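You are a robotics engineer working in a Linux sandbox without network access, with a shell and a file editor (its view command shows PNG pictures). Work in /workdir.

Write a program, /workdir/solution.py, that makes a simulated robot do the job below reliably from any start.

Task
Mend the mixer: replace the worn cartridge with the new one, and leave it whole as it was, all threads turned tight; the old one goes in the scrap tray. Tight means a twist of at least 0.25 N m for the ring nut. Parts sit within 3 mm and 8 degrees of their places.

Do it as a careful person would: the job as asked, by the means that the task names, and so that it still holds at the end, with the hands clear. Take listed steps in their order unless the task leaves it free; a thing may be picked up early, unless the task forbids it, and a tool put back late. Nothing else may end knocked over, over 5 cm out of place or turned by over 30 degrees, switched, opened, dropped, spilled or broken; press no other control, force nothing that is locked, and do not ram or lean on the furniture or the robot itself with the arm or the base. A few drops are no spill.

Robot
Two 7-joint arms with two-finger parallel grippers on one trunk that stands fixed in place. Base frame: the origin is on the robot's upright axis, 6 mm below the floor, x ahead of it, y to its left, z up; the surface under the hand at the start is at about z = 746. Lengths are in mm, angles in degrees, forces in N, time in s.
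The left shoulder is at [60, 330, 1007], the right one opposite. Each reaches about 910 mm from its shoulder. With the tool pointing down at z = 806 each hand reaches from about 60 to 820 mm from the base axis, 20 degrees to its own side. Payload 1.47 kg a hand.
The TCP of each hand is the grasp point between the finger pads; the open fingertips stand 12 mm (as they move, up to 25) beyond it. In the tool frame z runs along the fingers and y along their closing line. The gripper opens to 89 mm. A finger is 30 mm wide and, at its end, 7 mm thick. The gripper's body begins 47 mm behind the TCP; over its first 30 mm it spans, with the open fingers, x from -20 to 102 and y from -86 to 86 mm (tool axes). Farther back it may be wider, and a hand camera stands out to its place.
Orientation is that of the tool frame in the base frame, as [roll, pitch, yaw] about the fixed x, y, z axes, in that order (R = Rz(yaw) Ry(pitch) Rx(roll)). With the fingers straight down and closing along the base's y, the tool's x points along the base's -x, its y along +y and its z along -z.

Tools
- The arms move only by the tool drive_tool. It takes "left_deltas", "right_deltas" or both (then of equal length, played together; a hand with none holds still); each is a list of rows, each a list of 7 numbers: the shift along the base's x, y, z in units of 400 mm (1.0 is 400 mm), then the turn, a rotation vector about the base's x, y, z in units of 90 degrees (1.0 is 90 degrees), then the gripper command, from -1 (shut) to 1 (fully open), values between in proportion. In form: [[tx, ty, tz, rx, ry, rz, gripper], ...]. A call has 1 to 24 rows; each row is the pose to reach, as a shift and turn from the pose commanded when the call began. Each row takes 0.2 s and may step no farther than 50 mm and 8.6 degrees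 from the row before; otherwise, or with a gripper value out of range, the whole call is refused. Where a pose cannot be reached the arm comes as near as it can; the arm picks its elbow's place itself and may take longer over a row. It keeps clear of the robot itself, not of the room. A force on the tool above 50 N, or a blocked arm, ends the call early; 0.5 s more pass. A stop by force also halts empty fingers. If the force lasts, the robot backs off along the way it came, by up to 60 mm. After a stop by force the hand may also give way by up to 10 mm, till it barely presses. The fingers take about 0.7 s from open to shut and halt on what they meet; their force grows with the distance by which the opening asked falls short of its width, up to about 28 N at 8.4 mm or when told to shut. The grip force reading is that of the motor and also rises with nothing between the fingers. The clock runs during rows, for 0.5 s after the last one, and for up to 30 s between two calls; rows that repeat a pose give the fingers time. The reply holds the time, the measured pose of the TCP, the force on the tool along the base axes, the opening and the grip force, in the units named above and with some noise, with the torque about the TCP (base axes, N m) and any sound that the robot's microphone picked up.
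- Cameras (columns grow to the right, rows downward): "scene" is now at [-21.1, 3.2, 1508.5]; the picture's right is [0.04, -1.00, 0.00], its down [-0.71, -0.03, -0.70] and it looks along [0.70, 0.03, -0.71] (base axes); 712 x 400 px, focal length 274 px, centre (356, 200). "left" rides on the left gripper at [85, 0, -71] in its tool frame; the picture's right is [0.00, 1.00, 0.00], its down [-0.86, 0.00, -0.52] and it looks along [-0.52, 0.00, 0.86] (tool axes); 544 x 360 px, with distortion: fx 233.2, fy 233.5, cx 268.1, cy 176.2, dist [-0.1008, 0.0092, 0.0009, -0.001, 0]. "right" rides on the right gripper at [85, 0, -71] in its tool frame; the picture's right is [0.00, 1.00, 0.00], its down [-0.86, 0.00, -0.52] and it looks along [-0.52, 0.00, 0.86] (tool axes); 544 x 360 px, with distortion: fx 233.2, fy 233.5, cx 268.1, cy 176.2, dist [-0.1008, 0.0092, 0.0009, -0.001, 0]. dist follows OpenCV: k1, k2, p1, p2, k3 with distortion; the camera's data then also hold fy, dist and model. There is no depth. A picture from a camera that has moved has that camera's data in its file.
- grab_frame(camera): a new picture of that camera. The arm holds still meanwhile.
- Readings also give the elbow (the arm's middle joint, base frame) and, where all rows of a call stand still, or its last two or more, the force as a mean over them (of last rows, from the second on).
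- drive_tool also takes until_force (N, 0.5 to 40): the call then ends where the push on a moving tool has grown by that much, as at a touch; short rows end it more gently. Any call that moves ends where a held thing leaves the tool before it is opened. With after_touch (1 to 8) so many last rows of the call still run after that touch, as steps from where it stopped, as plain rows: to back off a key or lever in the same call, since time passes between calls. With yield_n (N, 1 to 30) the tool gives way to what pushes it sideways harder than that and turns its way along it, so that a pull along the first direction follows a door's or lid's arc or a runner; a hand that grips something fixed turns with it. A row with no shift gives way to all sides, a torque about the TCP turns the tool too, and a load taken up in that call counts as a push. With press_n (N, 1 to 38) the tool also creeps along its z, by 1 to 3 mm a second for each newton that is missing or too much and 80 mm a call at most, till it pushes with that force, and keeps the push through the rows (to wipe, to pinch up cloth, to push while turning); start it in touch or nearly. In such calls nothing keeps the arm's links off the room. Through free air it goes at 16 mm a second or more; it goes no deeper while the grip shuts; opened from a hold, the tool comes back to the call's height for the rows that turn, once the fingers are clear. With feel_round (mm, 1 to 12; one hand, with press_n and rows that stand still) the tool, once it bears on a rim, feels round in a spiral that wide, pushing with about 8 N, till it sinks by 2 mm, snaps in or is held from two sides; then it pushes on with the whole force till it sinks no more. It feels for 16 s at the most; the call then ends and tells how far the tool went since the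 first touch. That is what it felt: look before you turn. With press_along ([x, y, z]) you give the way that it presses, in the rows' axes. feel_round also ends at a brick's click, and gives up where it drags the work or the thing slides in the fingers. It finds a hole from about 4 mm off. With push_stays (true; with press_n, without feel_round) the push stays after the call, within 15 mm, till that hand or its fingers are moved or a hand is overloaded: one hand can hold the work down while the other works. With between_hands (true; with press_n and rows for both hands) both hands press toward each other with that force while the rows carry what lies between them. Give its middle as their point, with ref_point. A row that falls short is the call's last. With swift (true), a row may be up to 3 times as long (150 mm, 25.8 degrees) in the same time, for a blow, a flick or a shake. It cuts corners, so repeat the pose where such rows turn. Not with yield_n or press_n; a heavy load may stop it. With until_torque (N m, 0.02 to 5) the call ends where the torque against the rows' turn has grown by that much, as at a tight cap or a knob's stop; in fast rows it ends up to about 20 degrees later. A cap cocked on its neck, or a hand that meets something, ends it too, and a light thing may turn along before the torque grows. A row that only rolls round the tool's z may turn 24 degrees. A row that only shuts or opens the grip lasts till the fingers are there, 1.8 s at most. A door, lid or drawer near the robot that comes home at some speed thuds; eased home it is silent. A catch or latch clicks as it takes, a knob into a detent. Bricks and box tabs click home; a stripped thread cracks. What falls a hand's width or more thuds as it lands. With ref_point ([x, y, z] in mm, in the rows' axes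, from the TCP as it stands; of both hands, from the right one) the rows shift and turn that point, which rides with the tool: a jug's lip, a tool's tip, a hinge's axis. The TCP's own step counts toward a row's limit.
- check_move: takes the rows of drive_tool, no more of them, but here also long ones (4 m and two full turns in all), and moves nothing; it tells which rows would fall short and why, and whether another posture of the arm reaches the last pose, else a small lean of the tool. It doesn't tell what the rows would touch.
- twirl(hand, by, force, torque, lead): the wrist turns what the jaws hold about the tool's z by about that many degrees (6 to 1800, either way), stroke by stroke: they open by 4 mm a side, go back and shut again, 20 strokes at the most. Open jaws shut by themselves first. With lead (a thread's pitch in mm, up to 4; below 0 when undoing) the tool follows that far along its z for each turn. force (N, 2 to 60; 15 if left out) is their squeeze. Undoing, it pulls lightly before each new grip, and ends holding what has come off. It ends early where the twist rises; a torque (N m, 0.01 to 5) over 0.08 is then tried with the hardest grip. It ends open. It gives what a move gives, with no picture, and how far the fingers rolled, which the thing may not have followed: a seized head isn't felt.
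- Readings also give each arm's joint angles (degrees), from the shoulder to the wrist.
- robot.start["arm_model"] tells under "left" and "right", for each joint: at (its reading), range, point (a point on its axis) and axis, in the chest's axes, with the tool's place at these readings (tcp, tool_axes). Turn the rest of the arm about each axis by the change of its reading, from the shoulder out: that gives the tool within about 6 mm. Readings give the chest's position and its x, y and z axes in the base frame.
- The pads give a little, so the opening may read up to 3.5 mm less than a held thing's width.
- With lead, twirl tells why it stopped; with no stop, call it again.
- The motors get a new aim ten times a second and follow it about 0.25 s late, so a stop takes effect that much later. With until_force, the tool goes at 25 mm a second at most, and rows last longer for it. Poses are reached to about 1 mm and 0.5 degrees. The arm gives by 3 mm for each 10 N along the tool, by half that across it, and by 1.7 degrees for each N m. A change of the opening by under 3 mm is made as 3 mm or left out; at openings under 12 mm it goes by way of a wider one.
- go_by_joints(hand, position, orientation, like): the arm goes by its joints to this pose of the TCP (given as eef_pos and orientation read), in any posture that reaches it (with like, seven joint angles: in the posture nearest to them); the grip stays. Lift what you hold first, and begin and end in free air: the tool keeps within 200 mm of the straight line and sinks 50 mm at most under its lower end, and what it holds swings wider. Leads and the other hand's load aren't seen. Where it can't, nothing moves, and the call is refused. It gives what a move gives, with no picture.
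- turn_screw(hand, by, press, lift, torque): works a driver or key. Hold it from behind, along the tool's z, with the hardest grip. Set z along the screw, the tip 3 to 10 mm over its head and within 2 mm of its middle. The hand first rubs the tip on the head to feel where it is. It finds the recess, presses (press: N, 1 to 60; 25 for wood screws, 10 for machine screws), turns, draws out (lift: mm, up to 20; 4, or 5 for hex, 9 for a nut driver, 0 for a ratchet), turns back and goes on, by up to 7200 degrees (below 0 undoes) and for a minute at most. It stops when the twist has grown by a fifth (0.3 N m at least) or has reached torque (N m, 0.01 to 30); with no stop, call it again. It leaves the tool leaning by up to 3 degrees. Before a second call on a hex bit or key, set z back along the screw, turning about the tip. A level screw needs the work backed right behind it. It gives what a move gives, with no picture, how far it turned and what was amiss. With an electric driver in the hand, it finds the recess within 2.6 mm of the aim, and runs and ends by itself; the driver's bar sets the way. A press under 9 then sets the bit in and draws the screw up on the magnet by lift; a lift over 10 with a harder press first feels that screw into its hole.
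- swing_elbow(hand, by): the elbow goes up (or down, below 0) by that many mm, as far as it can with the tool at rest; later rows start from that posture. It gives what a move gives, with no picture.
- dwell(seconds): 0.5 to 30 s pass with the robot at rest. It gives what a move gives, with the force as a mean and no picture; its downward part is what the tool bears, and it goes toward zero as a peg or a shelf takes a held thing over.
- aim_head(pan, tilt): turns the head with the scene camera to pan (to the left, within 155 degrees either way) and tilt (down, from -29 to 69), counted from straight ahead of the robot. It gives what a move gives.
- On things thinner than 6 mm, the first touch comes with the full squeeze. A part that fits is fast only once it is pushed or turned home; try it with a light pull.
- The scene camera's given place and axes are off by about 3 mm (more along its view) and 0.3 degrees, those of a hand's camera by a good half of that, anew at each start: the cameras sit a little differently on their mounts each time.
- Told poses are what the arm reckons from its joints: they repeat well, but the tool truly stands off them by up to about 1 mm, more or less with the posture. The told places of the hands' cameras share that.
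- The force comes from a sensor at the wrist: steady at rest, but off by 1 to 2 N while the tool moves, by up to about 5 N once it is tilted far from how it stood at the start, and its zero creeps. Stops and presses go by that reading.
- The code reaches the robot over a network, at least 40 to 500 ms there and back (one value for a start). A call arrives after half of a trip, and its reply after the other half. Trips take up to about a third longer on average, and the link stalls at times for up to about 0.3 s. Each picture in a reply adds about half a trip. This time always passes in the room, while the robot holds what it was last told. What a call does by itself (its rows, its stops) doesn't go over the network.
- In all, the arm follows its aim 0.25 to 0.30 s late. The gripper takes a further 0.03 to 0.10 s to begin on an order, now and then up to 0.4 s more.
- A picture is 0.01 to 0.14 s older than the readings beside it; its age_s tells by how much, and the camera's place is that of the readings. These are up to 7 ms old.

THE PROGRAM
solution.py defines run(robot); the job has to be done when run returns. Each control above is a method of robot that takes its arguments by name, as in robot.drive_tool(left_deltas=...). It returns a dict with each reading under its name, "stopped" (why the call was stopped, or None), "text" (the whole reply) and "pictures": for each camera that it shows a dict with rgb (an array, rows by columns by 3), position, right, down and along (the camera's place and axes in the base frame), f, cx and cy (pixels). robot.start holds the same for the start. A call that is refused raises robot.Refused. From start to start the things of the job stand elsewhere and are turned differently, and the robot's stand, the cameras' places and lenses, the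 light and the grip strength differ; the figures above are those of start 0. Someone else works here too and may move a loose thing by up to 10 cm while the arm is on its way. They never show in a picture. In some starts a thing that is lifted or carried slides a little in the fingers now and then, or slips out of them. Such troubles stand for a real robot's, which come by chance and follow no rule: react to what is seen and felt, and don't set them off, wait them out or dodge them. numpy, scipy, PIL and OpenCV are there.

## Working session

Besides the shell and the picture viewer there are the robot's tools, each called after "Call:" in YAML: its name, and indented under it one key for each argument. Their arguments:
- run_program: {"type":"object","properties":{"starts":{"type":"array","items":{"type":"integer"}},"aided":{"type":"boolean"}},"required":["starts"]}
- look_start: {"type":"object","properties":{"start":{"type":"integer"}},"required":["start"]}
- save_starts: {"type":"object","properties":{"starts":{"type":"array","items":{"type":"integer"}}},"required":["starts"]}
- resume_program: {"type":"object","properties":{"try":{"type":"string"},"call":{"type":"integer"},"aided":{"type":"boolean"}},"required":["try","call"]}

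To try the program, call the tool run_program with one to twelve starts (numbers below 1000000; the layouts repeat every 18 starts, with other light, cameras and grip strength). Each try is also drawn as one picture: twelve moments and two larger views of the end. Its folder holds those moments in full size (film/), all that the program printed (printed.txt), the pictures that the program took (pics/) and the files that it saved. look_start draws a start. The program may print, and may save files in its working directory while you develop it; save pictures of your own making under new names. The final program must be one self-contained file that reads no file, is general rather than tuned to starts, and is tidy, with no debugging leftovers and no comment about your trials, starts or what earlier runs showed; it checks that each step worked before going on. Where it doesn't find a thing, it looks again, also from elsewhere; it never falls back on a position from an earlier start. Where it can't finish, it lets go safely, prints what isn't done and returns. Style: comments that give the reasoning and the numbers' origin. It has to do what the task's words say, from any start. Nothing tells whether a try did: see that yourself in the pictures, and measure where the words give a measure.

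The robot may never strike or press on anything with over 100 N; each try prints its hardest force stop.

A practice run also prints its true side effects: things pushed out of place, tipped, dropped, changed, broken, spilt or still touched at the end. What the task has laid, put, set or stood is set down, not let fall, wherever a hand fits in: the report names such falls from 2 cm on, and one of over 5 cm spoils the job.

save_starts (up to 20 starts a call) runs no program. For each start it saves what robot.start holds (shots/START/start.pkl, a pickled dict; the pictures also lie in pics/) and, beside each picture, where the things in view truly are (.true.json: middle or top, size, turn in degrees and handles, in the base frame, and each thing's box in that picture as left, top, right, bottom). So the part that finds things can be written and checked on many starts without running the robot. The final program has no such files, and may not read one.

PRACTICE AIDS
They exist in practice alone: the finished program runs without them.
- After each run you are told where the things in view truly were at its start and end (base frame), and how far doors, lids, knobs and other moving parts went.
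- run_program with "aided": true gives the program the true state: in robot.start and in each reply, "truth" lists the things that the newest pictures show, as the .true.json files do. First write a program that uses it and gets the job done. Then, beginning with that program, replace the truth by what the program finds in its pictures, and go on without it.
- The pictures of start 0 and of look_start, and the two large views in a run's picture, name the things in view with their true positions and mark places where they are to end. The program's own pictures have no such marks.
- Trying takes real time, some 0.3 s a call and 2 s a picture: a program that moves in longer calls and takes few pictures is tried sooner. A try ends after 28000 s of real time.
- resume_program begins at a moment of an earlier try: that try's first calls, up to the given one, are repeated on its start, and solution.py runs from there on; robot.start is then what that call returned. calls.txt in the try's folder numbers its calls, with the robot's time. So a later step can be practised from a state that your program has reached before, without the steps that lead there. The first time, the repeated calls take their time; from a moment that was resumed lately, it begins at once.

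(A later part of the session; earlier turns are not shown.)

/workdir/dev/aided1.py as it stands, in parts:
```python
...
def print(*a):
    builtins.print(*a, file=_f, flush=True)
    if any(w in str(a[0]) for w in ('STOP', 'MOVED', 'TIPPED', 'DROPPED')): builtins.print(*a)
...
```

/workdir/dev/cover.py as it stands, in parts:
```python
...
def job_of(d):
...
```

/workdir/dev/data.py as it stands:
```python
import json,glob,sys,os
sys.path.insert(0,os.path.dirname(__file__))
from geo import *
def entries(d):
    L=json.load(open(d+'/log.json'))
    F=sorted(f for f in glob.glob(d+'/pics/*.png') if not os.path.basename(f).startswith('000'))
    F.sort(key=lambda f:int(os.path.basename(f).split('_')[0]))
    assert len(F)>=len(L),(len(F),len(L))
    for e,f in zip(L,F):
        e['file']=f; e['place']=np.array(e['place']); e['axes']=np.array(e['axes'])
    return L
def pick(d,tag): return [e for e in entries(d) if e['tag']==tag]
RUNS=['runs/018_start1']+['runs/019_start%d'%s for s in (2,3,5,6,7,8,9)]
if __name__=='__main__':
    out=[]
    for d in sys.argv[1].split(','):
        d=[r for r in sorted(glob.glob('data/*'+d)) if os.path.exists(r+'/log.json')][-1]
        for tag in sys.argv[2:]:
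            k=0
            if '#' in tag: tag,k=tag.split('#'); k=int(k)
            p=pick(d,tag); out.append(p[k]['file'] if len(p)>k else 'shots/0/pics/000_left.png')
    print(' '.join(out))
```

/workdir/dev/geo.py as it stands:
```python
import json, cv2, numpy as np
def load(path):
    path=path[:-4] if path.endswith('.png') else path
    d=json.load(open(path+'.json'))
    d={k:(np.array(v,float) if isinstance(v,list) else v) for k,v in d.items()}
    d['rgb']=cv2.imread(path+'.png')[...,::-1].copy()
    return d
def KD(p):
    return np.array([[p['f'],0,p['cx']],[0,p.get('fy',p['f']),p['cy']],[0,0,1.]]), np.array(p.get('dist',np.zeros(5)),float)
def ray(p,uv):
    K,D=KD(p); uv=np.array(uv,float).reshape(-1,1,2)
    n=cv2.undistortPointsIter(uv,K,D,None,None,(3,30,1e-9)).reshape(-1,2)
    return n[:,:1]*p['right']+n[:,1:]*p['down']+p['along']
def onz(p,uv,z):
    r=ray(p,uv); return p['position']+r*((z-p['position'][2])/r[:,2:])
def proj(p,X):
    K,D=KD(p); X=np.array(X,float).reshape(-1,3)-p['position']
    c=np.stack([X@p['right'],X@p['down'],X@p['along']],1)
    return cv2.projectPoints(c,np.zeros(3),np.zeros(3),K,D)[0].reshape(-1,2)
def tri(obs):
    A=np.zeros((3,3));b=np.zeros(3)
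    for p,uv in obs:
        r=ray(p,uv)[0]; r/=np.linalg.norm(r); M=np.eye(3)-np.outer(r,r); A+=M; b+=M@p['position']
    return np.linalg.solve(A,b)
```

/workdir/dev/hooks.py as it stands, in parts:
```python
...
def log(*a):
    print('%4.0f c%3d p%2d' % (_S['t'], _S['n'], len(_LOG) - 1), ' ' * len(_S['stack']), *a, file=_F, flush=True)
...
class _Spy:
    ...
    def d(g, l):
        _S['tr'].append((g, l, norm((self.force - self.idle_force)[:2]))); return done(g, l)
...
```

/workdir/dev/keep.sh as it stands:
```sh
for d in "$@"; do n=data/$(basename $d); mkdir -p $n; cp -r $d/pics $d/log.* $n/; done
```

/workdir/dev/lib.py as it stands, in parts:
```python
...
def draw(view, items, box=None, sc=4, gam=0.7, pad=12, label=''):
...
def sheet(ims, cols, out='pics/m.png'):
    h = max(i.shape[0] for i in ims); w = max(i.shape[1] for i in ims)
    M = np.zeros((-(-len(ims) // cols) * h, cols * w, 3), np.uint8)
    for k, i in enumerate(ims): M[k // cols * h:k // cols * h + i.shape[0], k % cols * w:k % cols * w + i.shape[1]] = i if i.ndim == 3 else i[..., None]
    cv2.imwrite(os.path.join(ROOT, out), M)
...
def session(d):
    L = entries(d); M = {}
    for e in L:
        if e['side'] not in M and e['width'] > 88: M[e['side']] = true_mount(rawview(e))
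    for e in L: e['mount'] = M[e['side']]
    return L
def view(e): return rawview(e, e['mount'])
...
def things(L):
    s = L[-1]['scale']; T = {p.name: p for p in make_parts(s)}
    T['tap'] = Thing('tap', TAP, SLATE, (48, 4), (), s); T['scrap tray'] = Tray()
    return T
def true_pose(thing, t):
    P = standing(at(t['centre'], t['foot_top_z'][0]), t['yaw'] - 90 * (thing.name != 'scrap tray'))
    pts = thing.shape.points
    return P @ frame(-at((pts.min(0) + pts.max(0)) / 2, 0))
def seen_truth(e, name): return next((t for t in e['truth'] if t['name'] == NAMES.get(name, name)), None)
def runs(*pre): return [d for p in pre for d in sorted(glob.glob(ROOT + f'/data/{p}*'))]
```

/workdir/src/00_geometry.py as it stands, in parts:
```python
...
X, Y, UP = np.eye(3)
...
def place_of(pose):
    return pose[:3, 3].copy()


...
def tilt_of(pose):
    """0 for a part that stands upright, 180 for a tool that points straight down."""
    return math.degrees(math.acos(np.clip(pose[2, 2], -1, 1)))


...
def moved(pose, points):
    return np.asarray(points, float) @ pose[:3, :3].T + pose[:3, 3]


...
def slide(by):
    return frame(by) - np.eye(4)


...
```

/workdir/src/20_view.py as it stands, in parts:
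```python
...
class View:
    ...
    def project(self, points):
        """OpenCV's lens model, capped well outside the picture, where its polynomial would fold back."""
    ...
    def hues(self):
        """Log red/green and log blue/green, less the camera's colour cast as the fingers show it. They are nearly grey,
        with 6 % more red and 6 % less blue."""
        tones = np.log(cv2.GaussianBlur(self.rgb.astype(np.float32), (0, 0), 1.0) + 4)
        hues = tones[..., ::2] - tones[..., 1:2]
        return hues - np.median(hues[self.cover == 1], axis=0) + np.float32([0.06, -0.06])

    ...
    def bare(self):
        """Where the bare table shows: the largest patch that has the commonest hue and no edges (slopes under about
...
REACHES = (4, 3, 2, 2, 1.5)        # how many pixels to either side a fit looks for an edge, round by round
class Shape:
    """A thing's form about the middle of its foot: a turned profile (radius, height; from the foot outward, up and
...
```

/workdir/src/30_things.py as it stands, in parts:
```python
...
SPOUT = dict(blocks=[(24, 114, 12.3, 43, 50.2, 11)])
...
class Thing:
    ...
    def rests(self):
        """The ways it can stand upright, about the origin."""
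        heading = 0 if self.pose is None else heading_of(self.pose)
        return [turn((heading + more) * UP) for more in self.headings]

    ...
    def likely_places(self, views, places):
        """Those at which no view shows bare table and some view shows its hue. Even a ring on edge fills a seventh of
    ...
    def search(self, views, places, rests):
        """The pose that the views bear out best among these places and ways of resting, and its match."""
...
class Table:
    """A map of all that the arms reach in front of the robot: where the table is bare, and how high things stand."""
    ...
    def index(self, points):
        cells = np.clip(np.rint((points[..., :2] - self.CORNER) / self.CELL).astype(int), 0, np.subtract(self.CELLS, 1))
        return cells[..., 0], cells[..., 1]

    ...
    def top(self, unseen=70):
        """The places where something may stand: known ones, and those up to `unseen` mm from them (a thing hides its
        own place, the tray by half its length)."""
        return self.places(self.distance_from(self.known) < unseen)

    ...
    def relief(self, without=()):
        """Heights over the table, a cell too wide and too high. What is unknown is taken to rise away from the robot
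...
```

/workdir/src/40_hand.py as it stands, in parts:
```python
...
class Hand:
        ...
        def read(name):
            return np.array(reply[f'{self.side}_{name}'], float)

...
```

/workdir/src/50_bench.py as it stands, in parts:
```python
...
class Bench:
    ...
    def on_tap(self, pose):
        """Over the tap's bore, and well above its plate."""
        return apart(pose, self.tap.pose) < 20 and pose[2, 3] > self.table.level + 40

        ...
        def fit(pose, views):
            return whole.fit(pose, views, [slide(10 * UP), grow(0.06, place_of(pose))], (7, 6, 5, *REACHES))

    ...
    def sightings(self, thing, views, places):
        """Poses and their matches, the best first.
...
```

Call:
run_program:
  starts: [383,384,385,386,387,388,389,390,391,392,393,394]
  aided: true

```text
start 383: the program ran to its end; ended at 1314 s after 478 calls; force stops 0; side effects: none; picture: runs/073_start383/film.png
truly, at the start (base frame, mm): new cartridge middle [551.0, -18.0, 771.0], turned 152.0 degrees; dome cover middle [676.0, 149.0, 834.0], turned -89.0 degrees; tap lever middle [646.0, 149.0, 867.0], turned -89.0 degrees; scrap top [689.0, -28.0, 739.0], turned 24.0 degrees
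truly, at the end (base frame, mm): dome cover middle [676.0, 149.0, 834.0], turned 127.0 degrees; tap lever middle [646.0, 149.0, 867.0], turned -89.0 degrees; worn cartridge middle [687.0, -26.0, 775.0], turned -95.0 degrees; scrap top [689.0, -28.0, 739.0], turned 24.0 degrees

start 384: the program ran to its end; ended at 1279 s after 508 calls; force stops 0; side effects: none; picture: runs/073_start384/film.png
truly, at the start (base frame, mm): new cartridge middle [765.0, 81.0, 765.0], turned 43.0 degrees; dome cover middle [690.0, 224.0, 828.0], turned -91.0 degrees; tap lever middle [661.0, 225.0, 860.0], turned -91.0 degrees; scrap top [531.0, 154.0, 734.0], turned 50.0 degrees; scrap tray middle [531.0, 154.0, 743.0], turned 50.0 degrees
truly, at the end (base frame, mm): dome cover middle [690.0, 224.0, 828.0], turned -89.0 degrees; tap lever middle [661.0, 224.0, 860.0], turned -90.0 degrees; worn cartridge middle [532.0, 155.0, 769.0], turned -98.0 degrees; scrap top [531.0, 154.0, 734.0], turned 50.0 degrees

start 385: the program ran to its end; ended at 1478 s after 589 calls; force stops 0; side effects: none; picture: runs/073_start385/film.png
truly, at the start (base frame, mm): new cartridge middle [541.0, 259.0, 769.0], turned 147.0 degrees; dome cover middle [669.0, 238.0, 831.0], turned -87.0 degrees; tap lever middle [639.0, 237.0, 864.0], turned -87.0 degrees; scrap top [510.0, 54.0, 737.0], turned -13.0 degrees; scrap tray middle [510.0, 54.0, 747.0], turned -13.0 degrees
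truly, at the end (base frame, mm): dome cover middle [669.0, 238.0, 831.0], turned -92.0 degrees; tap lever middle [639.0, 237.0, 864.0], turned -88.0 degrees; worn cartridge middle [511.0, 54.0, 773.0], turned -119.0 degrees; scrap top [509.0, 54.0, 737.0], turned -13.0 degrees

start 386: the program ran to its end; ended at 923 s after 389 calls; force stops 0; side effects: none; picture: runs/073_start386/film.png
truly, at the start (base frame, mm): new cartridge middle [714.0, -126.0, 770.0], turned 112.0 degrees; dome cover middle [669.0, 180.0, 831.0], turned -87.0 degrees; tap lever middle [641.0, 178.0, 862.0], turned -87.0 degrees; scrap top [685.0, 32.0, 740.0], turned -103.0 degrees
truly, at the end (base frame, mm): dome cover middle [669.0, 180.0, 831.0], turned -86.0 degrees; tap lever middle [641.0, 178.0, 862.0], turned -87.0 degrees; worn cartridge middle [686.0, 31.0, 774.0], turned -98.0 degrees; scrap top [685.0, 32.0, 740.0], turned -103.0 degrees

start 387: the program ran to its end; ended at 1118 s after 498 calls; force stops 0; side effects: none; picture: runs/073_start387/film.png
truly, at the start (base frame, mm): new cartridge middle [527.0, -64.0, 775.0], turned -45.0 degrees; dome cover middle [723.0, 163.0, 840.0], turned -92.0 degrees; tap lever middle [693.0, 164.0, 873.0], turned -92.0 degrees; scrap top [692.0, -88.0, 742.0], turned -79.0 degrees
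truly, at the end (base frame, mm): dome cover middle [723.0, 163.0, 840.0], turned 113.0 degrees; tap lever middle [693.0, 164.0, 873.0], turned -91.0 degrees; worn cartridge middle [693.0, -86.0, 779.0], turned -114.0 degrees; scrap top [692.0, -88.0, 742.0], turned -79.0 degrees

start 388: the program ran to its end; ended at 1078 s after 438 calls; force stops 0; side effects: none; picture: runs/073_start388/film.png
truly, at the start (base frame, mm): new cartridge middle [722.0, 24.0, 776.0], turned -36.0 degrees; dome cover middle [719.0, 161.0, 840.0], turned -96.0 degrees; tap lever middle [689.0, 164.0, 874.0], turned -96.0 degrees; scrap top [582.0, -149.0, 743.0], turned -124.0 degrees; scrap tray middle [582.0, -149.0, 753.0], turned -124.0 degrees
truly, at the end (base frame, mm): dome cover middle [719.0, 161.0, 840.0], turned 167.0 degrees; tap lever middle [689.0, 164.0, 874.0], turned -97.0 degrees; worn cartridge middle [582.0, -146.0, 780.0], turned -123.0 degrees; scrap top [582.0, -149.0, 743.0], turned -124.0 degrees

start 389: the program ran to its end; ended at 934 s after 398 calls; force stops 0; side effects: none; picture: runs/073_start389/film.png
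truly, at the start (base frame, mm): new cartridge middle [576.0, 206.0, 768.0], turned 123.0 degrees; dome cover middle [703.0, 304.0, 834.0], turned -84.0 degrees; tap lever middle [673.0, 300.0, 867.0], turned -84.0 degrees; scrap top [546.0, 56.0, 735.0], turned -102.0 degrees; scrap tray middle [546.0, 56.0, 745.0], turned -102.0 degrees
truly, at the end (base frame, mm): dome cover middle [703.0, 304.0, 834.0], turned 166.0 degrees; tap lever middle [673.0, 300.0, 867.0], turned -83.0 degrees; worn cartridge middle [546.0, 57.0, 772.0], turned -102.0 degrees; scrap top [546.0, 56.0, 735.0], turned -102.0 degrees

start 390: the program ran to its end; ended at 996 s after 451 calls; force stops 0; side effects: none; picture: runs/073_start390/film.png
truly, at the start (base frame, mm): new cartridge middle [745.0, -64.0, 779.0], turned 55.0 degrees; dome cover middle [678.0, 74.0, 844.0], turned -90.0 degrees; tap lever middle [648.0, 74.0, 877.0], turned -90.0 degrees; scrap top [666.0, -233.0, 747.0], turned -169.0 degrees; scrap tray middle [666.0, -233.0, 757.0], turned -169.0 degrees
truly, at the end (base frame, mm): dome cover middle [678.0, 74.0, 844.0], turned -91.0 degrees; tap lever middle [648.0, 74.0, 877.0], turned -90.0 degrees; worn cartridge middle [666.0, -234.0, 783.0], turned -112.0 degrees; scrap top [666.0, -233.0, 747.0], turned -169.0 degrees

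start 391: the program ran to its end; ended at 991 s after 424 calls; force stops 0; side effects: none; picture: runs/073_start391/film.png
truly, at the start (base frame, mm): new cartridge middle [793.0, 91.0, 777.0], turned 104.0 degrees; dome cover middle [706.0, 196.0, 841.0], turned -86.0 degrees; tap lever middle [676.0, 194.0, 875.0], turned -86.0 degrees; scrap top [624.0, 30.0, 745.0], turned 108.0 degrees; scrap tray middle [624.0, 30.0, 754.0], turned 108.0 degrees
truly, at the end (base frame, mm): dome cover middle [706.0, 196.0, 841.0], turned -118.0 degrees; tap lever middle [676.0, 194.0, 875.0], turned -86.0 degrees; worn cartridge middle [627.0, 25.0, 763.0], turned 18.0 degrees; scrap top [624.0, 30.0, 745.0], turned 108.0 degrees

start 392: the program ran to its end; ended at 1640 s after 565 calls; force stops 0; side effects: none; picture: runs/073_start392/film.png
truly, at the start (base frame, mm): new cartridge middle [652.0, -27.0, 766.0], turned 163.0 degrees; dome cover middle [719.0, 103.0, 826.0], turned -83.0 degrees; tap lever middle [691.0, 100.0, 857.0], turned -83.0 degrees; scrap top [889.0, -162.0, 735.0], turned -110.0 degrees
truly, at the end (base frame, mm): dome cover middle [719.0, 103.0, 826.0], turned -84.0 degrees; tap lever middle [691.0, 100.0, 857.0], turned -83.0 degrees; worn cartridge middle [889.0, -162.0, 769.0], turned -36.0 degrees; scrap top [889.0, -162.0, 735.0], turned -110.0 degrees

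start 393: the program ran to its end; ended at 447 s after 147 calls; force stops 0; side effects: mx dome on the floor; picture: runs/073_start393/film.png
truly, at the start (base frame, mm): new cartridge middle [540.0, 200.0, 777.0], turned -164.0 degrees; dome cover middle [686.0, 278.0, 840.0], turned -84.0 degrees; tap lever middle [657.0, 275.0, 873.0], turned -84.0 degrees; scrap top [602.0, -56.0, 745.0], turned -59.0 degrees; scrap tray middle [602.0, -56.0, 755.0], turned -59.0 degrees
truly, at the end (base frame, mm): new cartridge middle [540.0, 200.0, 777.0], turned -164.0 degrees; hot stop ring middle [686.0, 278.0, 847.0], turned -84.0 degrees; ring nut middle [686.0, 278.0, 835.0], turned -84.0 degrees; dome cover middle [-540.0, -2104.0, 19.0], turned 141.0 degrees; tap lever middle [601.0, 426.0, 756.0], turned -84.0 degrees; worn cartridge middle [685.0, 278.0, 837.0], turned -84.0 degrees; scrap top [602.0, -56.0, 745.0], turned -59.0 degrees
Stopped: the dome is not to be found. Not done: dome to the table; stop ring to the table; ring nut to the table; worn cartridge to the tray; new cartridge to the tap; ring nut to the tap; stop ring to the tap; dome to the tap; lever to the tap.

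start 394: the program ran to its end; ended at 1502 s after 620 calls; force stops 0; side effects: none; picture: runs/073_start394/film.png
truly, at the start (base frame, mm): new cartridge middle [719.0, 37.0, 768.0], turned -21.0 degrees; dome cover middle [699.0, 164.0, 829.0], turned -93.0 degrees; tap lever middle [671.0, 166.0, 860.0], turned -93.0 degrees; scrap top [571.0, -50.0, 738.0], turned 136.0 degrees; scrap tray middle [571.0, -50.0, 747.0], turned 136.0 degrees
truly, at the end (base frame, mm): dome cover middle [699.0, 164.0, 829.0], turned 131.0 degrees; tap lever middle [671.0, 165.0, 860.0], turned -93.0 degrees; worn cartridge middle [571.0, -49.0, 772.0], turned -120.0 degrees; scrap top [571.0, -50.0, 738.0], turned 136.0 degrees
```

```bash
cd /workdir; N=0 python3 dev/brief.py 073 >/dev/null; grep -c "DROPPED " runs/073*/log.txt | tr '\n' ' ' | sed 's/runs.073_start//g; s/.log.txt//g'; echo; for d in 064_start338 068_start352 068_start355 073_start393; do grep measure_tap data/$d/log.txt | cut -c1-90; grep -E "DROPPED |left the tool" data/$d/log.txt | tail -1 | cut -c1-140; done; for s in 383 384 385 392 394; do echo == $s; grep -E "False|RAISED [^L]|blocked|shove_out" runs/073_start$s/log.txt | grep -v -E "sink False|advance|strain|make_room.*False|plan " | cut -c1-130 | tr -s ' ' | head -10; done
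```

```text
383:4 384:4 385:3 386:1 387:3 388:5 389:1 390:3 391:2 392:4 393:1 394:4 
  88 c 25 p 8   measure_tap 0.9733609903015761 [718.7 103.8 733.2] h-173.3 t0.0 true [719.
 230 c 65 p12     DROPPED set_down dome [645.  132.  886.8] h-173.3 t0.2 from tap 79
  96 c 25 p 8   measure_tap 1.0396872085479498 [718.6 160.8 739.4] h174.6 t0.0 true [719.0
 242 c 66 p12     DROPPED set_down dome [608.5  77.3 901. ] h174.6 t0.0 from tap 138
  87 c 24 p 8   measure_tap 1.0350552445103955 [706.2 196.  742.6] h-176.5 t0.0 true [706.
 934 c399 p61        said: heard: thud | stopped in row 13 (left hand): the held thing left the tool; the commanded pose is now the measured
  93 c 24 p 8   measure_tap 1.0149477768463466 [686.7 278.3 742.3] h-174.3 t0.0 true [686.
 183 c 59 p10     DROPPED set_down dome [655.8 168.9 901.1] h-174.3 t0.0 from tap 114
== 383
 536 c176 p27 confirm new cartridge False (13s cpu)
 876 c280 p43 check stop ring False m0.71 [610.2 390.5 735.6] h-179.3 t0.0 
 903 c291 p47 pick_up stop ring False 
1270 c463 p73 check scrap tray False m0.61 [683.9 -28.8 735.6] h23.4 t0.0 ERR [-5.1 -0.8 14.6] yaw 89.4 truetilt 0 
== 384
 195 c 71 p14 confirm dome False 
 214 c 77 p16 confirm dome False 
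 239 c 86 p20 confirm dome False 
 251 c 90 p22 confirm dome False 
 278 c 99 p26 confirm dome False 
 291 c104 p28 confirm dome False 
 316 c113 p32 confirm dome False 
 334 c119 p34 confirm dome False 
 362 c128 p38 confirm dome False 
 389 c137 p42 confirm dome False 
== 385
 396 c116 p18 confirm ring nut False 
 414 c122 p20 confirm ring nut False 
== 392
 798 c264 p44 confirm new cartridge False (10s cpu)
 842 c273 p48 confirm new cartridge False (10s cpu)
 884 c282 p52 confirm new cartridge False (10s cpu)
 933 c294 p56 confirm new cartridge False 
 971 c303 p60 confirm new cartridge False (10s cpu)
1067 c330 p65 slide_on new cartridge False 
== 394
 443 c150 p23 check scrap tray False m0.79 [571.4 -50.1 733.6] h136.3 t0.0 ERR [ 0.4 -0.1 13.6] yaw 90.3 truetilt 0 
```

```bash
cd /workdir/dev; cat > t44.py <<'EOF'
import glob,re,collections
import numpy as np
R=[]; V=r'\[ *([-\d.]+) +([-\d.]+) +([-\d.]+) *\]'
for f in sorted(glob.glob('../data/0[6-9]*/log.txt')):
    L=open(f).read().split('\n'); tap=None
    for k,l in enumerate(L):
        m=re.search(r'measure_tap [\d.]+ '+V,l)
        if m: tap=np.array(m.groups(),float)
        m=re.search(r'DROPPED \w+ (.*?) ?'+V,l)
        if m and tap is not None and m.group(1):
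            a=np.array(m.groups()[1:],float); dist=999
            for n in L[k:k+120]:
                g=re.search(r'find '+m.group(1)+r' None m[\d.]+ '+V,n)
                if g: dist=np.linalg.norm((np.array(g.groups(),float)-a)[:2]); break
            R.append((m.group(1).split()[-1],round(a[2]-tap[2]),round(np.linalg.norm((a-tap)[:2])),round(dist)))
for p in sorted({r[0] for r in R}):
    for lo,hi in ((0,70),(70,120),(120,200)):
        print(p,lo,hi,sorted(r[3] for r in R if r[0]==p and lo<=r[1]<hi and r[2]>50))
EOF
python3 t44.py; cd ..; grep -E "dome" runs/073_start384/log.txt | grep -v "plan" | cut -c1-150 | tr -s ' ' | sed -n '3,12p;30,40p'; grep -E "new cartridge" runs/073_start392/log.txt | grep -v "plan" | awk '$1>700' | cut -c1-150 | tr -s ' ' | head -24
```

```text
cartridge 0 70 [1, 14]
cartridge 70 120 [2, 16, 20, 21, 22, 34, 35]
cartridge 120 200 [6, 26, 31, 32, 43, 49, 75, 82, 95, 106, 106, 119]
dome 0 70 [2, 3, 14]
dome 70 120 []
dome 120 200 [12, 19, 33, 34, 37, 39, 40, 61, 98, 123, 132, 150, 174, 199, 220, 223, 272, 326, 999, 999, 999]
lever 0 70 [4, 4, 17, 63]
lever 70 120 [82]
lever 120 200 [32, 33, 48, 48, 68, 85, 102, 103, 107, 124, 129, 179, 204, 231]
nut 0 70 [2, 10, 15, 27, 31, 33]
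nut 70 120 [1]
nut 120 200 [3, 17, 19, 19, 24, 24, 29, 31, 31, 39, 46, 69, 70, 86, 88, 95, 212, 347]
ring 0 70 [1, 10]
ring 70 120 [24, 55]
ring 120 200 [4, 7, 17, 26, 32, 32, 32, 37, 40, 41, 42, 53, 66, 97, 116, 198]
 166 c 60 p10 DROPPED set_down dome [557.4 339.6 887.6] h179.6 t0.5 from tap 176
 167 c 61 p10 set_down dome RAISED Lost()
 167 c 61 p10 advance dome RAISED Lost()
 174 c 66 p12 sightings dome 0.59:588,323,729:t0 0.49:763,111,755:t89 (7s cpu)
 195 c 71 p14 sightings dome 
 195 c 71 p14 confirm dome False 
 214 c 77 p16 sightings dome 
 214 c 77 p16 confirm dome False 
 223 c 81 p18 sightings dome 0.69:589,324,729:t0 0.48:736,191,764:t180 
 239 c 86 p20 sightings dome 
 389 c137 p42 sightings dome 
 389 c137 p42 confirm dome False 
 405 c143 p44 sightings dome 
 419 c148 p46 sightings dome 0.73:589,323,729:t0 0.66:783,88,755:t89 (4s cpu)
 436 c153 p48 sightings dome 0.46:585,320,730:t5 
 436 c153 p48 confirm dome True 
 440 c155 p49 find dome None m0.75 [585.3 320.4 730.6] h179.5 t5.4 ERR [-1.4 -1.6 -0.1] yaw -2.5 truetilt 0 (53s cpu)
 440 c155 p49 bring dome None (54s cpu)
1160 c425 p93 check dome True m0.35 [585.4 319.8 730.6] h179.5 t5.4 ERR [-1.3 -2.1 -0.1] yaw -2.5 truetilt 0 
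1165 c428 p94 check dome True m0.42 [585.2 319.9 730.6] h179.5 t5.4 ERR [-1.6 -2. -0.1] yaw -2.5 truetilt 0 
1171 c434 p94 grasp dome True dw 0.5 F 27.6 
 726 c237 p39 check new cartridge True m0.74 [653.1 -27.1 731.3] h71.7 t0.0 ERR [ 1.6 1.1 -0.6] yaw -1.3 truetilt 0 
 732 c240 p40 check new cartridge True m0.68 [653.1 -27.4 731.3] h71.6 t0.0 ERR [ 1.5 0.8 -0.6] yaw -1.4 truetilt 0 
 741 c246 p40 grasp new cartridge True dw 0.2 F 27.5 
 745 c249 p40 pick_up new cartridge True 
 756 c252 p40 DROPPED slide_on new cartridge [713.5 90.7 854.2] h-151.1 t2.4 from tap 14
 758 c253 p40 slide_on new cartridge RAISED Lost()
 758 c253 p40 advance new cartridge RAISED Lost()
 770 c259 p42 sightings new cartridge 0.43:713,95,816:t9 (12s cpu)
 798 c264 p44 sightings new cartridge (10s cpu)
 798 c264 p44 confirm new cartridge False (10s cpu)
 818 c268 p46 sightings new cartridge 0.72:717,92,820:t0 (10s cpu)
 842 c273 p48 sightings new cartridge 0.40:717,93,822:t10 (10s cpu)
 842 c273 p48 confirm new cartridge False (10s cpu)
 860 c277 p50 sightings new cartridge 0.67:713,94,822:t10 (8s cpu)
 884 c282 p52 sightings new cartridge (10s cpu)
 884 c282 p52 confirm new cartridge False (10s cpu)
 910 c288 p54 sightings new cartridge 0.49:657,-612,747:t90 (5s cpu)
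 933 c294 p56 sightings new cartridge 
 933 c294 p56 confirm new cartridge False 
 947 c299 p58 sightings new cartridge 0.74:713,89,819:t0 (12s cpu)
 971 c303 p60 sightings new cartridge (10s cpu)
 971 c303 p60 confirm new cartridge False (10s cpu)
 996 c308 p62 sightings new cartridge 0.65:710,97,819:t9 0.61:671,221,736:t0 (11s cpu)
1021 c313 p64 sightings new cartridge 0.48:715,94,822:t9 0.46:719,97,810:t0 (11s cpu)
```

```bash
cd /workdir/dev; cat > t45.py <<'EOF'
from lib import *
d=runs('073_start384')[0]; L=session(d); T=things(L); p=T['dome']; A=[];B=[]
for k in (11,12,13,14,19,20,25,26,47,48):
    e=L[k]; t=seen_truth(e,'dome')
    if not t: print(k,e['tag']); continue
    P=true_pose(p,t); v=view(e); Q,m=p.fit(P,[v]); raw=p.shape.fit(P,[v],[slide(5*X),slide(5*Y)])[1]
    print(k,e['tag'][-20:],round(m,2),round(raw,2),np.median(v.hues[v.index(moved(Q,p.circle))],axis=0),len(p.likely_places([v],place_of(P)[None])),round(v.bare[v.index(moved(Q,p.shape.points))].mean(),2))
    A.append(draw(v,[(p.shape,Q)] if k in (12,14,20,26,48) else [],box=np.r_[v.project(moved(P,17*UP))-70,v.project(moved(P,17*UP))+70],sc=2,label=str(k)))
sheet(A,5)
EOF
python3 t45.py
```

```text
11 bring dome/find dome 0.59 0.59 [-0.11  0.04] 1 0.02
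12 bring dome/find dome 0.51 0.51 [-0.1   0.04] 1 0.01
13 confirm dome 0.48 0.48 [-0.04  0.05] 1 0.01
14 confirm dome 0.47 0.47 [-0.02  0.05] 1 0.0
19 confirm dome 0.57 0.57 [-0.02  0.03] 1 0.0
20 confirm dome 0.36 0.36 [-0.02  0.06] 1 0.03
25 confirm dome 0.43 0.43 [0.01 0.02] 1 0.02
26 confirm dome 0.41 0.41 [-0.05  0.07] 1 0.0
47 confirm dome 0.49 0.49 [-0.03  0.03] 1 0.01
48 confirm dome 0.34 0.34 [-0.03  0.07] 1 0.01
```

View /workdir/pics/m.png

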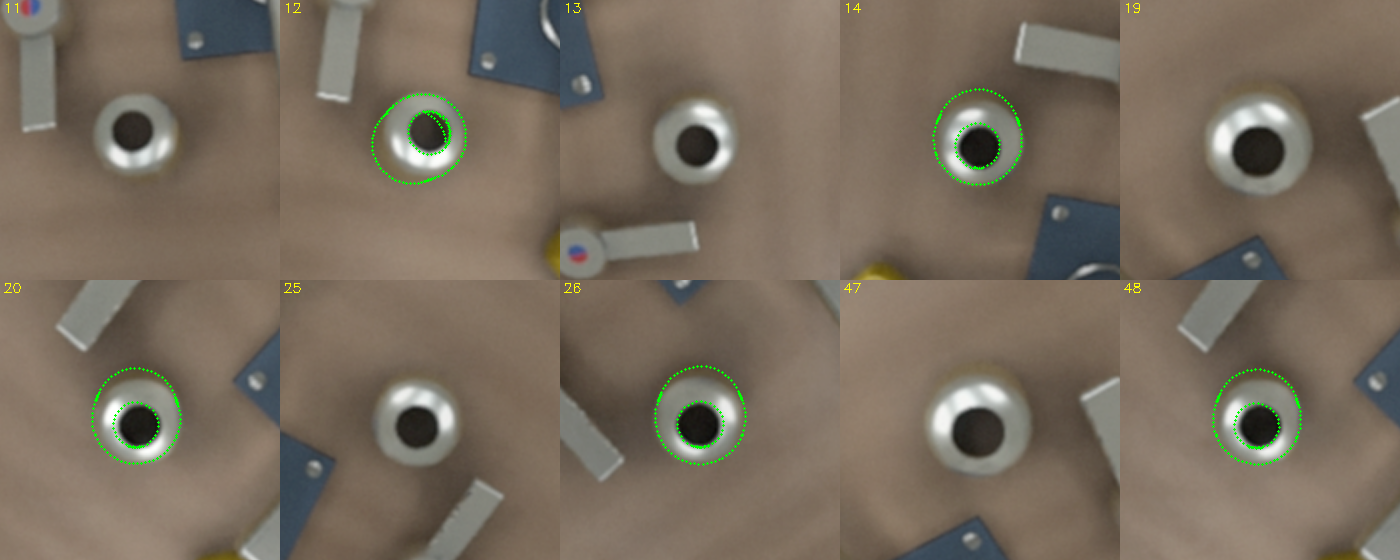

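```bash
cd /workdir/dev; cat reg.py; cat > t46.py <<'EOF'
from cover import *
# all confirm pairs: candidates with match, worst, plain and whether true
import builtins
half=int(sys.argv[1]); R=[]
CONFIRMED=0.28
for d in runs('064','068','070','072','073')[half::2]:
    try: L=session(d); j,T=job_of(d)
    except Exception as ex: print(d,ex); continue
    spout=moved(j.tap.pose, Shape(**SPOUT, scale=L[-1]['scale']).points); k=0; n=0
    while k<len(L)-1 and n<10:
        e=L[k]; last=e['tag'].split('/')[-1]
        if not last.startswith('confirm') or L[k+1]['tag']!=e['tag']: k+=1; continue
        n+=1
        for nm,t in T.items(): t.pose=np.array(e['poses'][nm])
        thing=T[last[8:]]; views=[view(e),view(L[k+1])]
        for v in views: v.spout=spout
        v=views[1]; middle=moved(v.tool,(20,0,75))
        places,low=j.table.top(),j.table.relief([thing])<Table.LOW
        t=seen_truth(e,thing.name) or seen_truth(L[k+1],thing.name)
        for pose,match in j.sightings(thing,views,places[norm((places-middle)[:,:2],axis=1)<55]):
            worst=min(thing.fit(pose,[v],reaches=REACHES[-2:])[1] for v in views)
            share=low[j.table.index(moved(pose,thing.shape.points))].mean()
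            pts=thing.shape.points; c=moved(pose,(pts.min(0)+pts.max(0))/2)
            R.append((d[-3:],k,thing.name,round(match,2),round(worst,2),round(share,2),j.on_tap(pose),round(tilt_of(pose)),t and t.get('tilt'),round(norm((c-t['centre'])[:2])) if t else 999))
        k+=2
pickle.dump(R,open(f'conf{half}.pkl','wb')); print(len(R))
EOF
(OMP_NUM_THREADS=1 python3 t46.py 0 & OMP_NUM_THREADS=1 python3 t46.py 1; wait)
```

```text
"""reg.py MODE OUT : offline regression (MODE check|find|survey)"""
from cover import *
import time
def err(T,P,t):
    pts=T.shape.points; c=moved(P,(pts.min(0)+pts.max(0))/2)
    yaw=abs(wrap(heading_of(P)-t['yaw']+90)) if len(T.headings)>1 and t.get('tilt',0)<20 and T.name!='scrap tray' else 0
    dt=abs(tilt_of(P)-t.get('tilt',0))
    if T.name=='stop ring': dt=min(dt,abs(180-dt))
    return [round(float(x),1) for x in (norm((c-t['centre'])[:2]),dt,yaw)]
mode=sys.argv[1]; out={}
for d in runs(*(sys.argv[3:] or ('029','03','040','042','043','044'))):
    try: L=session(d); j,T=job_of(d)
    except Exception as ex: continue
    n=collections.Counter()
    if mode=='survey':
        V=[view(x) for x in L[:6]]; j.table.things=[]; j.table.chart(V); j.table.enter(j.tap)
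        for name in ('scrap tray','new cartridge'):
            t=next((x for x in (seen_truth(e,name) for e in L[:20]) if x),None); T[name].pose=None; t0=time.process_time()
            S=j.sightings(T[name],V,j.table.top())
            if t: out[f'{os.path.basename(d)} 0 {name} survey']=[(round(m,2),err(T[name],P,t)) for P,m in S[:3]]+[round(time.process_time()-t0)]
        json.dump(out,open(sys.argv[2],'w')); continue
    k=0
    while k<len(L)-1:
        e=L[k]; tag=e['tag'].split('/')[-1]; kind,_,name=tag.partition(' '); k+=1
        if name not in T or name not in e.get('poses',{}): continue
        p=T[name]; p.pose=np.array(e['poses'][name]); key=f'{os.path.basename(d)} {k-1} {name} {kind}'
        if mode=='check' and kind in('pick_up','set_down') and not e['load']:
            t=seen_truth(e,name); n[name]+=1
            if t and n[name]<=(14 if name=='lever' else 3):
                ok=j.check(p,view(e)); out[key]=(bool(ok),err(p,p.pose,t))
        if mode=='find' and kind in('find','confirm') and L[k]['tag']==e['tag']:
            t=seen_truth(e,name) or seen_truth(L[k],name); V=[view(e),view(L[k])]; k+=1
            if not t or name=='worn cartridge' and d.count('044'): continue
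            u=(name,kind,*np.round(np.array(t['centre'])/10)); n[u]+=1
            if n[u]>1: continue
            places=j.table.top(12)
            if kind=='confirm':
                places=j.table.top(); places=places[norm((places-t['centre'])[:,:2],axis=1)<55]
                if not len(places) or norm((place_of(V[0].tool)-t['centre'])[:2])>130: continue
            t0=time.process_time(); S=j.sightings(p,V,places)
            S=S[:1]+[s for s in S if apart(s[0],S[0][0])>70][:1]
            out[key]=[(round(m,2),err(p,P,t)) for P,m in S]+[round(time.process_time()-t0)]
    json.dump(out,open(sys.argv[2],'w'))
print('done',mode,len(out))
178
Still running in the background as job /tmp/bash_jobs.1000/bde1b812ca83 (pid 17745).
```

```bash
cd /workdir/dev; cat > t47.py <<'EOF'
import pickle,itertools
R=pickle.load(open('conf0.pkl','rb'))+pickle.load(open('conf1.pkl','rb'))
def true(r):
    if r[9]>14 or r[8] is None: return False
    dt=abs(r[7]-r[8]); return min(dt,abs(180-dt)) <25 if r[2]=='stop ring' else dt<25
def plain(r): return r[7]<5 if r[6] else r[5]>(0.8 if 45<r[7]<135 else 0.5)
G=[list(g) for _,g in itertools.groupby(R,key=lambda r:r[:2])]; print(len(G))
for m,w in ((.45,.35),(.4,.3),(.35,.3),(.35,.25),(.3,.25)):
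    A=[next((r for r in g if r[3]>(m if plain(r) else .6) and r[4]>w),None) for g in G]
    print(m,w,'true',sum(1 for r in A if r and true(r)),'false',sum(1 for r in A if r and not true(r)))
A=[next((r for r in g if r[3]>(.3 if plain(r) else .6) and r[4]>.25),None) for g in G]
print('FALSE'); [print(*r) for r in A if r and not true(r)]
print('TRUE weak'); [print(*r) for g in G for r in [next((r for r in g if true(r)),None)] if r and not (r[3]>(.45 if plain(r) else .6) and r[4]>.35)]
EOF
python3 t47.py
```

```text
237
0.45 0.35 true 182 false 25
0.4 0.3 true 185 false 28
0.35 0.3 true 185 false 28
0.35 0.25 true 188 false 29
0.3 0.25 true 188 false 29
FALSE
339 29 stop ring 0.91 0.9 1.0 False 0 None 999
339 33 ring nut 0.95 0.92 1.0 False 0 None 999
339 37 worn cartridge 0.61 0.6 1.0 False 90 None 999
341 21 stop ring 0.82 0.9 1.0 False 0 None 999
341 25 ring nut 0.65 0.87 1.0 False 0 None 999
341 29 worn cartridge 0.51 0.62 0.8 False 0 None 999
347 48 dome 0.68 0.49 0.77 False 180 None 999
383 13 dome 0.8 0.83 1.0 False 180 None 999
383 26 new cartridge 0.62 0.56 0.29 True 5 None 999
383 30 new cartridge 0.67 0.65 0.3 True 5 None 999
383 39 ring nut 0.71 0.68 0.0 True 2 None 999
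383 46 stop ring 0.93 0.91 1.0 False 0 None 999
385 23 ring nut 0.63 0.57 1.0 False 180 None 999
385 56 stop ring 0.83 0.83 1.0 False 0 None 999
385 65 stop ring 0.87 0.9 1.0 False 0 None 999
387 58 dome 0.59 0.38 0.99 False 90 180 2
387 64 dome 0.58 0.32 0.98 False 90 180 2
393 37 dome 0.41 0.34 1.0 False 90 180 2630
336 13 dome 0.74 0.75 1.0 False 180 None 999
336 17 stop ring 0.86 0.89 1.0 False 0 None 999
336 26 worn cartridge 0.61 0.64 1.0 False 0 None 999
338 23 dome 0.4 0.29 0.0 True 0 90 375
338 33 dome 0.42 0.37 0.0 True 0 90 375
340 17 dome 0.73 0.66 1.0 False 180 None 999
340 21 stop ring 0.83 0.76 1.0 False 0 None 999
340 25 ring nut 0.69 0.61 0.99 False 180 None 999
340 30 worn cartridge 0.61 0.6 1.0 False 0 None 999
352 33 dome 0.46 0.44 1.0 False 86 158 607
354 37 ring nut 0.68 0.64 1.0 False 180 None 999
TRUE weak
339 15 lever 0.43 0.38 1.0 False 90 90 3
371 61 stop ring 0.59 0.66 0.0 True 10 0 0
387 58 dome 0.88 0.0 0.96 False 180 180 1
387 64 dome 0.91 0.0 0.96 False 180 180 1
389 46 dome 0.78 0.0 1.0 False 0 0 2
348 47 stop ring 0.52 0.29 1.0 False 0 180 2
348 57 stop ring 0.46 0.3 1.0 False 0 180 2
348 67 stop ring 0.48 0.2 1.0 False 0 180 2
348 77 stop ring 0.5 0.31 1.0 False 0 180 2
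372 55 stop ring 0.94 0.0 0.74 False 0 0 1
384 19 dome 0.45 0.26 1.0 False 2 0 2
384 37 dome 0.43 0.4 1.0 False 6 0 2
392 63 new cartridge 0.47 0.43 0.03 True 10 0 0
```

```bash
cd /workdir/dev; cat > t48.py <<'EOF'
from cover import *
d=runs('073_start384')[0]; L=session(d); j,T=job_of(d); p=T['dome']
for k in (13,19,25,31,37,47):
    e=L[k]; t=seen_truth(e,'dome')
    if not t or 'confirm' not in e['tag']: continue
    for nm,x in T.items(): x.pose=np.array(e['poses'][nm])
    V=[view(e),view(L[k+1])]; P=true_pose(p,t); P[2,3]=j.table.level
    places=j.table.top(); places=places[norm((places-place_of(P))[:,:2],axis=1)<55]
    Q,m=p.fit(P,V); Q2,m2=p.fit(P,V,[slide(3*UP)]); S,ms=p.search(V,places,p.rests())
    print(k,'true z',t['foot_top_z'][0]-j.table.level,'joint',place_of(Q)-place_of(P),round(m,2),'free z',place_of(Q2)-place_of(P),round(m2,2),'search',place_of(S)-place_of(P),round(ms,2),'single',[(place_of(q)-place_of(P))[:2] for q,_ in (p.fit(P,[v]) for v in V)])
EOF
python3 t48.py; cd ..; grep -h "check dome True" data/0[4-7]*/log.txt | grep -o " m0\.[0-9]" | sort | uniq -c | tr '\n' ' '
```

```text
13 true z 0.028097090311462125 joint [ 0.95 -0.94  0.  ] 0.32 free z [ 1.82  0.1  -4.93] 0.47 search [ 1.02 -0.83  0.  ] 0.32 single [array([ 1.07, -1.13]), array([-1.64,  0.75])]
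19 true z 0.028097090311462125 joint [-0.73 -0.52  0.  ] 0.39 free z [ 1.62 -1.86 -6.67] 0.49 search [-0.74 -0.69  0.  ] 0.37 single [array([-0.67, -1.  ]), array([-0.34,  2.76])]
25 true z 0.028097090311462125 joint [ 0.77 -0.75  0.  ] 0.38 free z [ 1.03 -0.43 -4.2 ] 0.51 search [ 0.84 -0.9   0.  ] 0.39 single [array([-0.14, -1.37]), array([ 1.56, -1.27])]
31 true z 0.028097090311462125 joint [ 0.04 -1.47  0.  ] 0.34 free z [ 0.4 -0.6 -4.9] 0.47 search [ 0.03 -1.47  0.  ] 0.35 single [array([ 0.61, -1.75]), array([-1.51,  0.81])]
37 true z 0.028097090311462125 joint [-0.8  -0.42  0.  ] 0.36 free z [ 0.44 -1.09 -3.44] 0.38 search [-0.81 -0.25  0.  ] 0.36 single [array([-0.59, -1.06]), array([-0.35,  1.95])]
47 true z 0.028097090311462125 joint [-0.47 -1.18  0.  ] 0.34 free z [ 1.38 -2.04 -5.42] 0.39 search [-0.52 -1.18  0.  ] 0.33 single [array([-0.39, -1.46]), array([-0.43,  2.21])]
      3  m0.3      17  m0.4      47  m0.5     146  m0.6     200  m0.7     129  m0.8      17  m0.9 
```

```bash
cd /workdir/dev; cat > t49.py <<'EOF'
from lib import *
A=[]
for r,k,n in (('073_start387',58,'dome'),('073_start389',46,'dome'),('072_start372',55,'stop ring')):
    L=session(runs(r)[0]); T=things(L)
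    for e in L[k:k+2]:
        v=view(e); t=seen_truth(e,n) or seen_truth(L[k],n) or seen_truth(L[k+1],n)
        A.append(draw(v,[(T[n].shape,true_pose(T[n],t))],box=np.array((0,0,544,360)),sc=0.75,label=r[-3:]))
sheet(A[::2]+A[1::2],3)
EOF
python3 t49.py; cd ..; grep -E " dome" runs/073_start387/log.txt | grep -v -E "plan|advance" | awk '$3>="p55"||1' | cut -c1-140 | tr -s ' ' | tail -32 | head -22
```

```text
 861 c358 p61 check dome False m0.32 [373. -55.8 759.3] h7.3 t88.4 ERR [-1.1 1.4 3.9] yaw 23.3 truetilt 180 
 870 c363 p63 sightings dome 0.82:356,-57,772:t179 0.56:355,-58,736:t0 0.53:352,-74,762:t89 
 887 c368 p65 sightings dome 0.91:355,-57,772:t179 0.60:356,-56,736:t0 0.52:372,-55,762:t89 
 887 c368 p65 confirm dome False 
 896 c372 p67 sightings dome 0.78:356,-57,772:t179 0.62:355,-58,737:t0 0.59:352,-72,762:t89 
 911 c377 p69 sightings dome 0.85:355,-57,772:t179 0.49:354,-56,736:t0 0.45:368,-57,762:t89 
 911 c377 p69 confirm dome True 
 911 c377 p69 find dome None m0.85 [355.6 -57.2 772.9] h8.1 t180.0 ERR [-0.4 1.8 -1.3] yaw 24.1 truetilt 180 (9s cpu)
 911 c377 p69 pick_up dome False (9s cpu)
 911 c377 p69 rearrange dome None (10s cpu)
 918 c380 p70 check dome True m0.75 [355.5 -57.4 772.9] h8.1 t180.0 ERR [-0.5 1.6 -1.3] yaw 24.1 truetilt 180 
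 922 c383 p71 check dome True m0.30 [354.9 -57.4 772.9] h8.1 t180.0 ERR [-1.1 1.6 -1.3] yaw 24.1 truetilt 180 
 926 c386 p71 grasp dome True dw 0.5 F 27.8 
 929 c389 p71 pick_up dome True 
 938 c393 p72 regard dome m0.60 d[-0.2 -0.2 0. ] rot[ 0. -0. 0.] ERR [-1. 0.3 -0.4] yaw 89.0 truetilt 90 
 956 c400 p73 grasp dome True dw 0.5 F 27.7 
 968 c405 p73 hand_over dome None 
 968 c405 p73 rearrange dome None 
 979 c409 p74 regard dome m0.78 d[ 0.2 -0. -0. ] rot[-0. 0. -0.] ERR [-0.2 -0.2 0.8] yaw 155.1 truetilt 0 
 985 c414 p75 check dome True m0.59 [560.7 34.5 736.6] h178.0 t0.0 ERR [ 1.7 -1.5 -1.3] yaw 155.0 truetilt 0 
 985 c414 p75 set_down dome True 
 985 c414 p75 rearrange dome None 
```

View /workdir/pics/m.png

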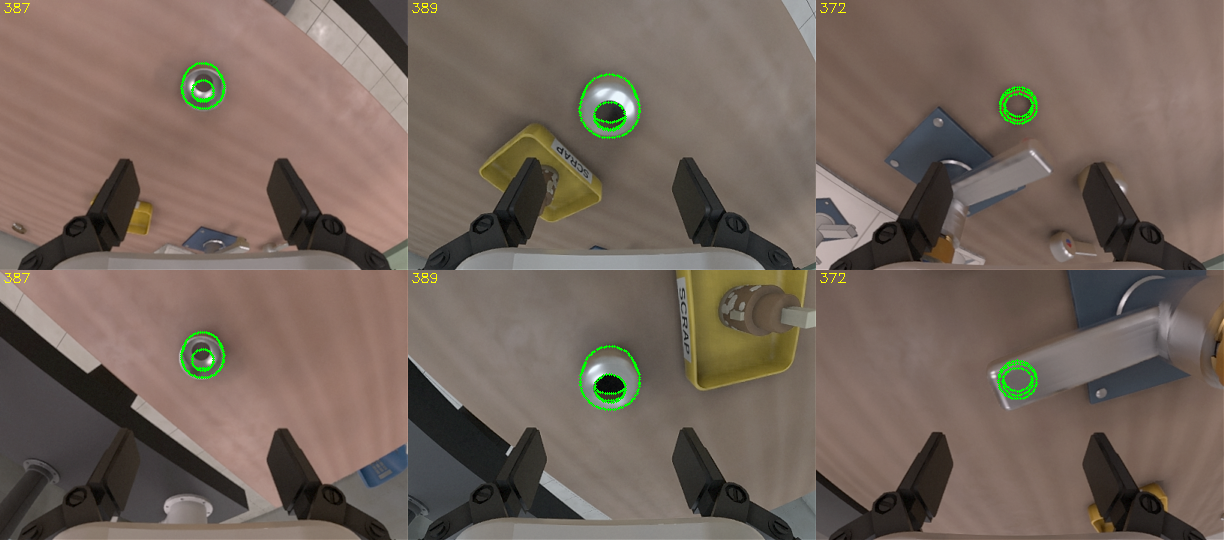

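```bash
cd /workdir/dev; cat > t50.py <<'EOF'
from lib import *
n=0;bad=[]
for d in runs('070','073'):
    L=session(d)
    for k,e in enumerate(L):
        if 'tap' not in e['poses']: continue
        v=view(e); v.spout=moved(np.array(e['poses']['tap']), Shape(**SPOUT, scale=L[-1]['scale']).points); n+=1
        z=moved(inv(v.camera),v.spout)[:,2]; ref=np.zeros((360,544),np.uint8)
        if (z>8).any(): cv2.fillConvexPoly(ref,cv2.convexHull(np.int32(v.project(v.spout[z>8]))),1)
        diff=((v.eaves>0)!=ref).mean()
        if diff>0.002: bad.append((d[-3:],k,e['tag'].split('/')[-1],round(diff,2),round(z.min()),round(np.abs(v.project(v.spout)).max())))
print(n,len(bad)); print(bad[:30])
EOF
python3 t50.py
```

```text
1298 7
[('370', 35, 'pick_up new cartridge', np.float64(1.0), -11, 11427), ('370', 36, 'pick_up new cartridge', np.float64(0.58), -55, 7494), ('385', 18, 'confirm ring nut', np.float64(1.0), -29, 19070), ('387', 59, 'confirm dome', np.float64(1.0), -17, 16002), ('387', 65, 'confirm dome', np.float64(1.0), -17, 16043), ('389', 47, 'confirm dome', np.float64(0.56), -52, 13559), ('392', 56, 'confirm new cartridge', np.float64(0.5), -99, 22415)]
```

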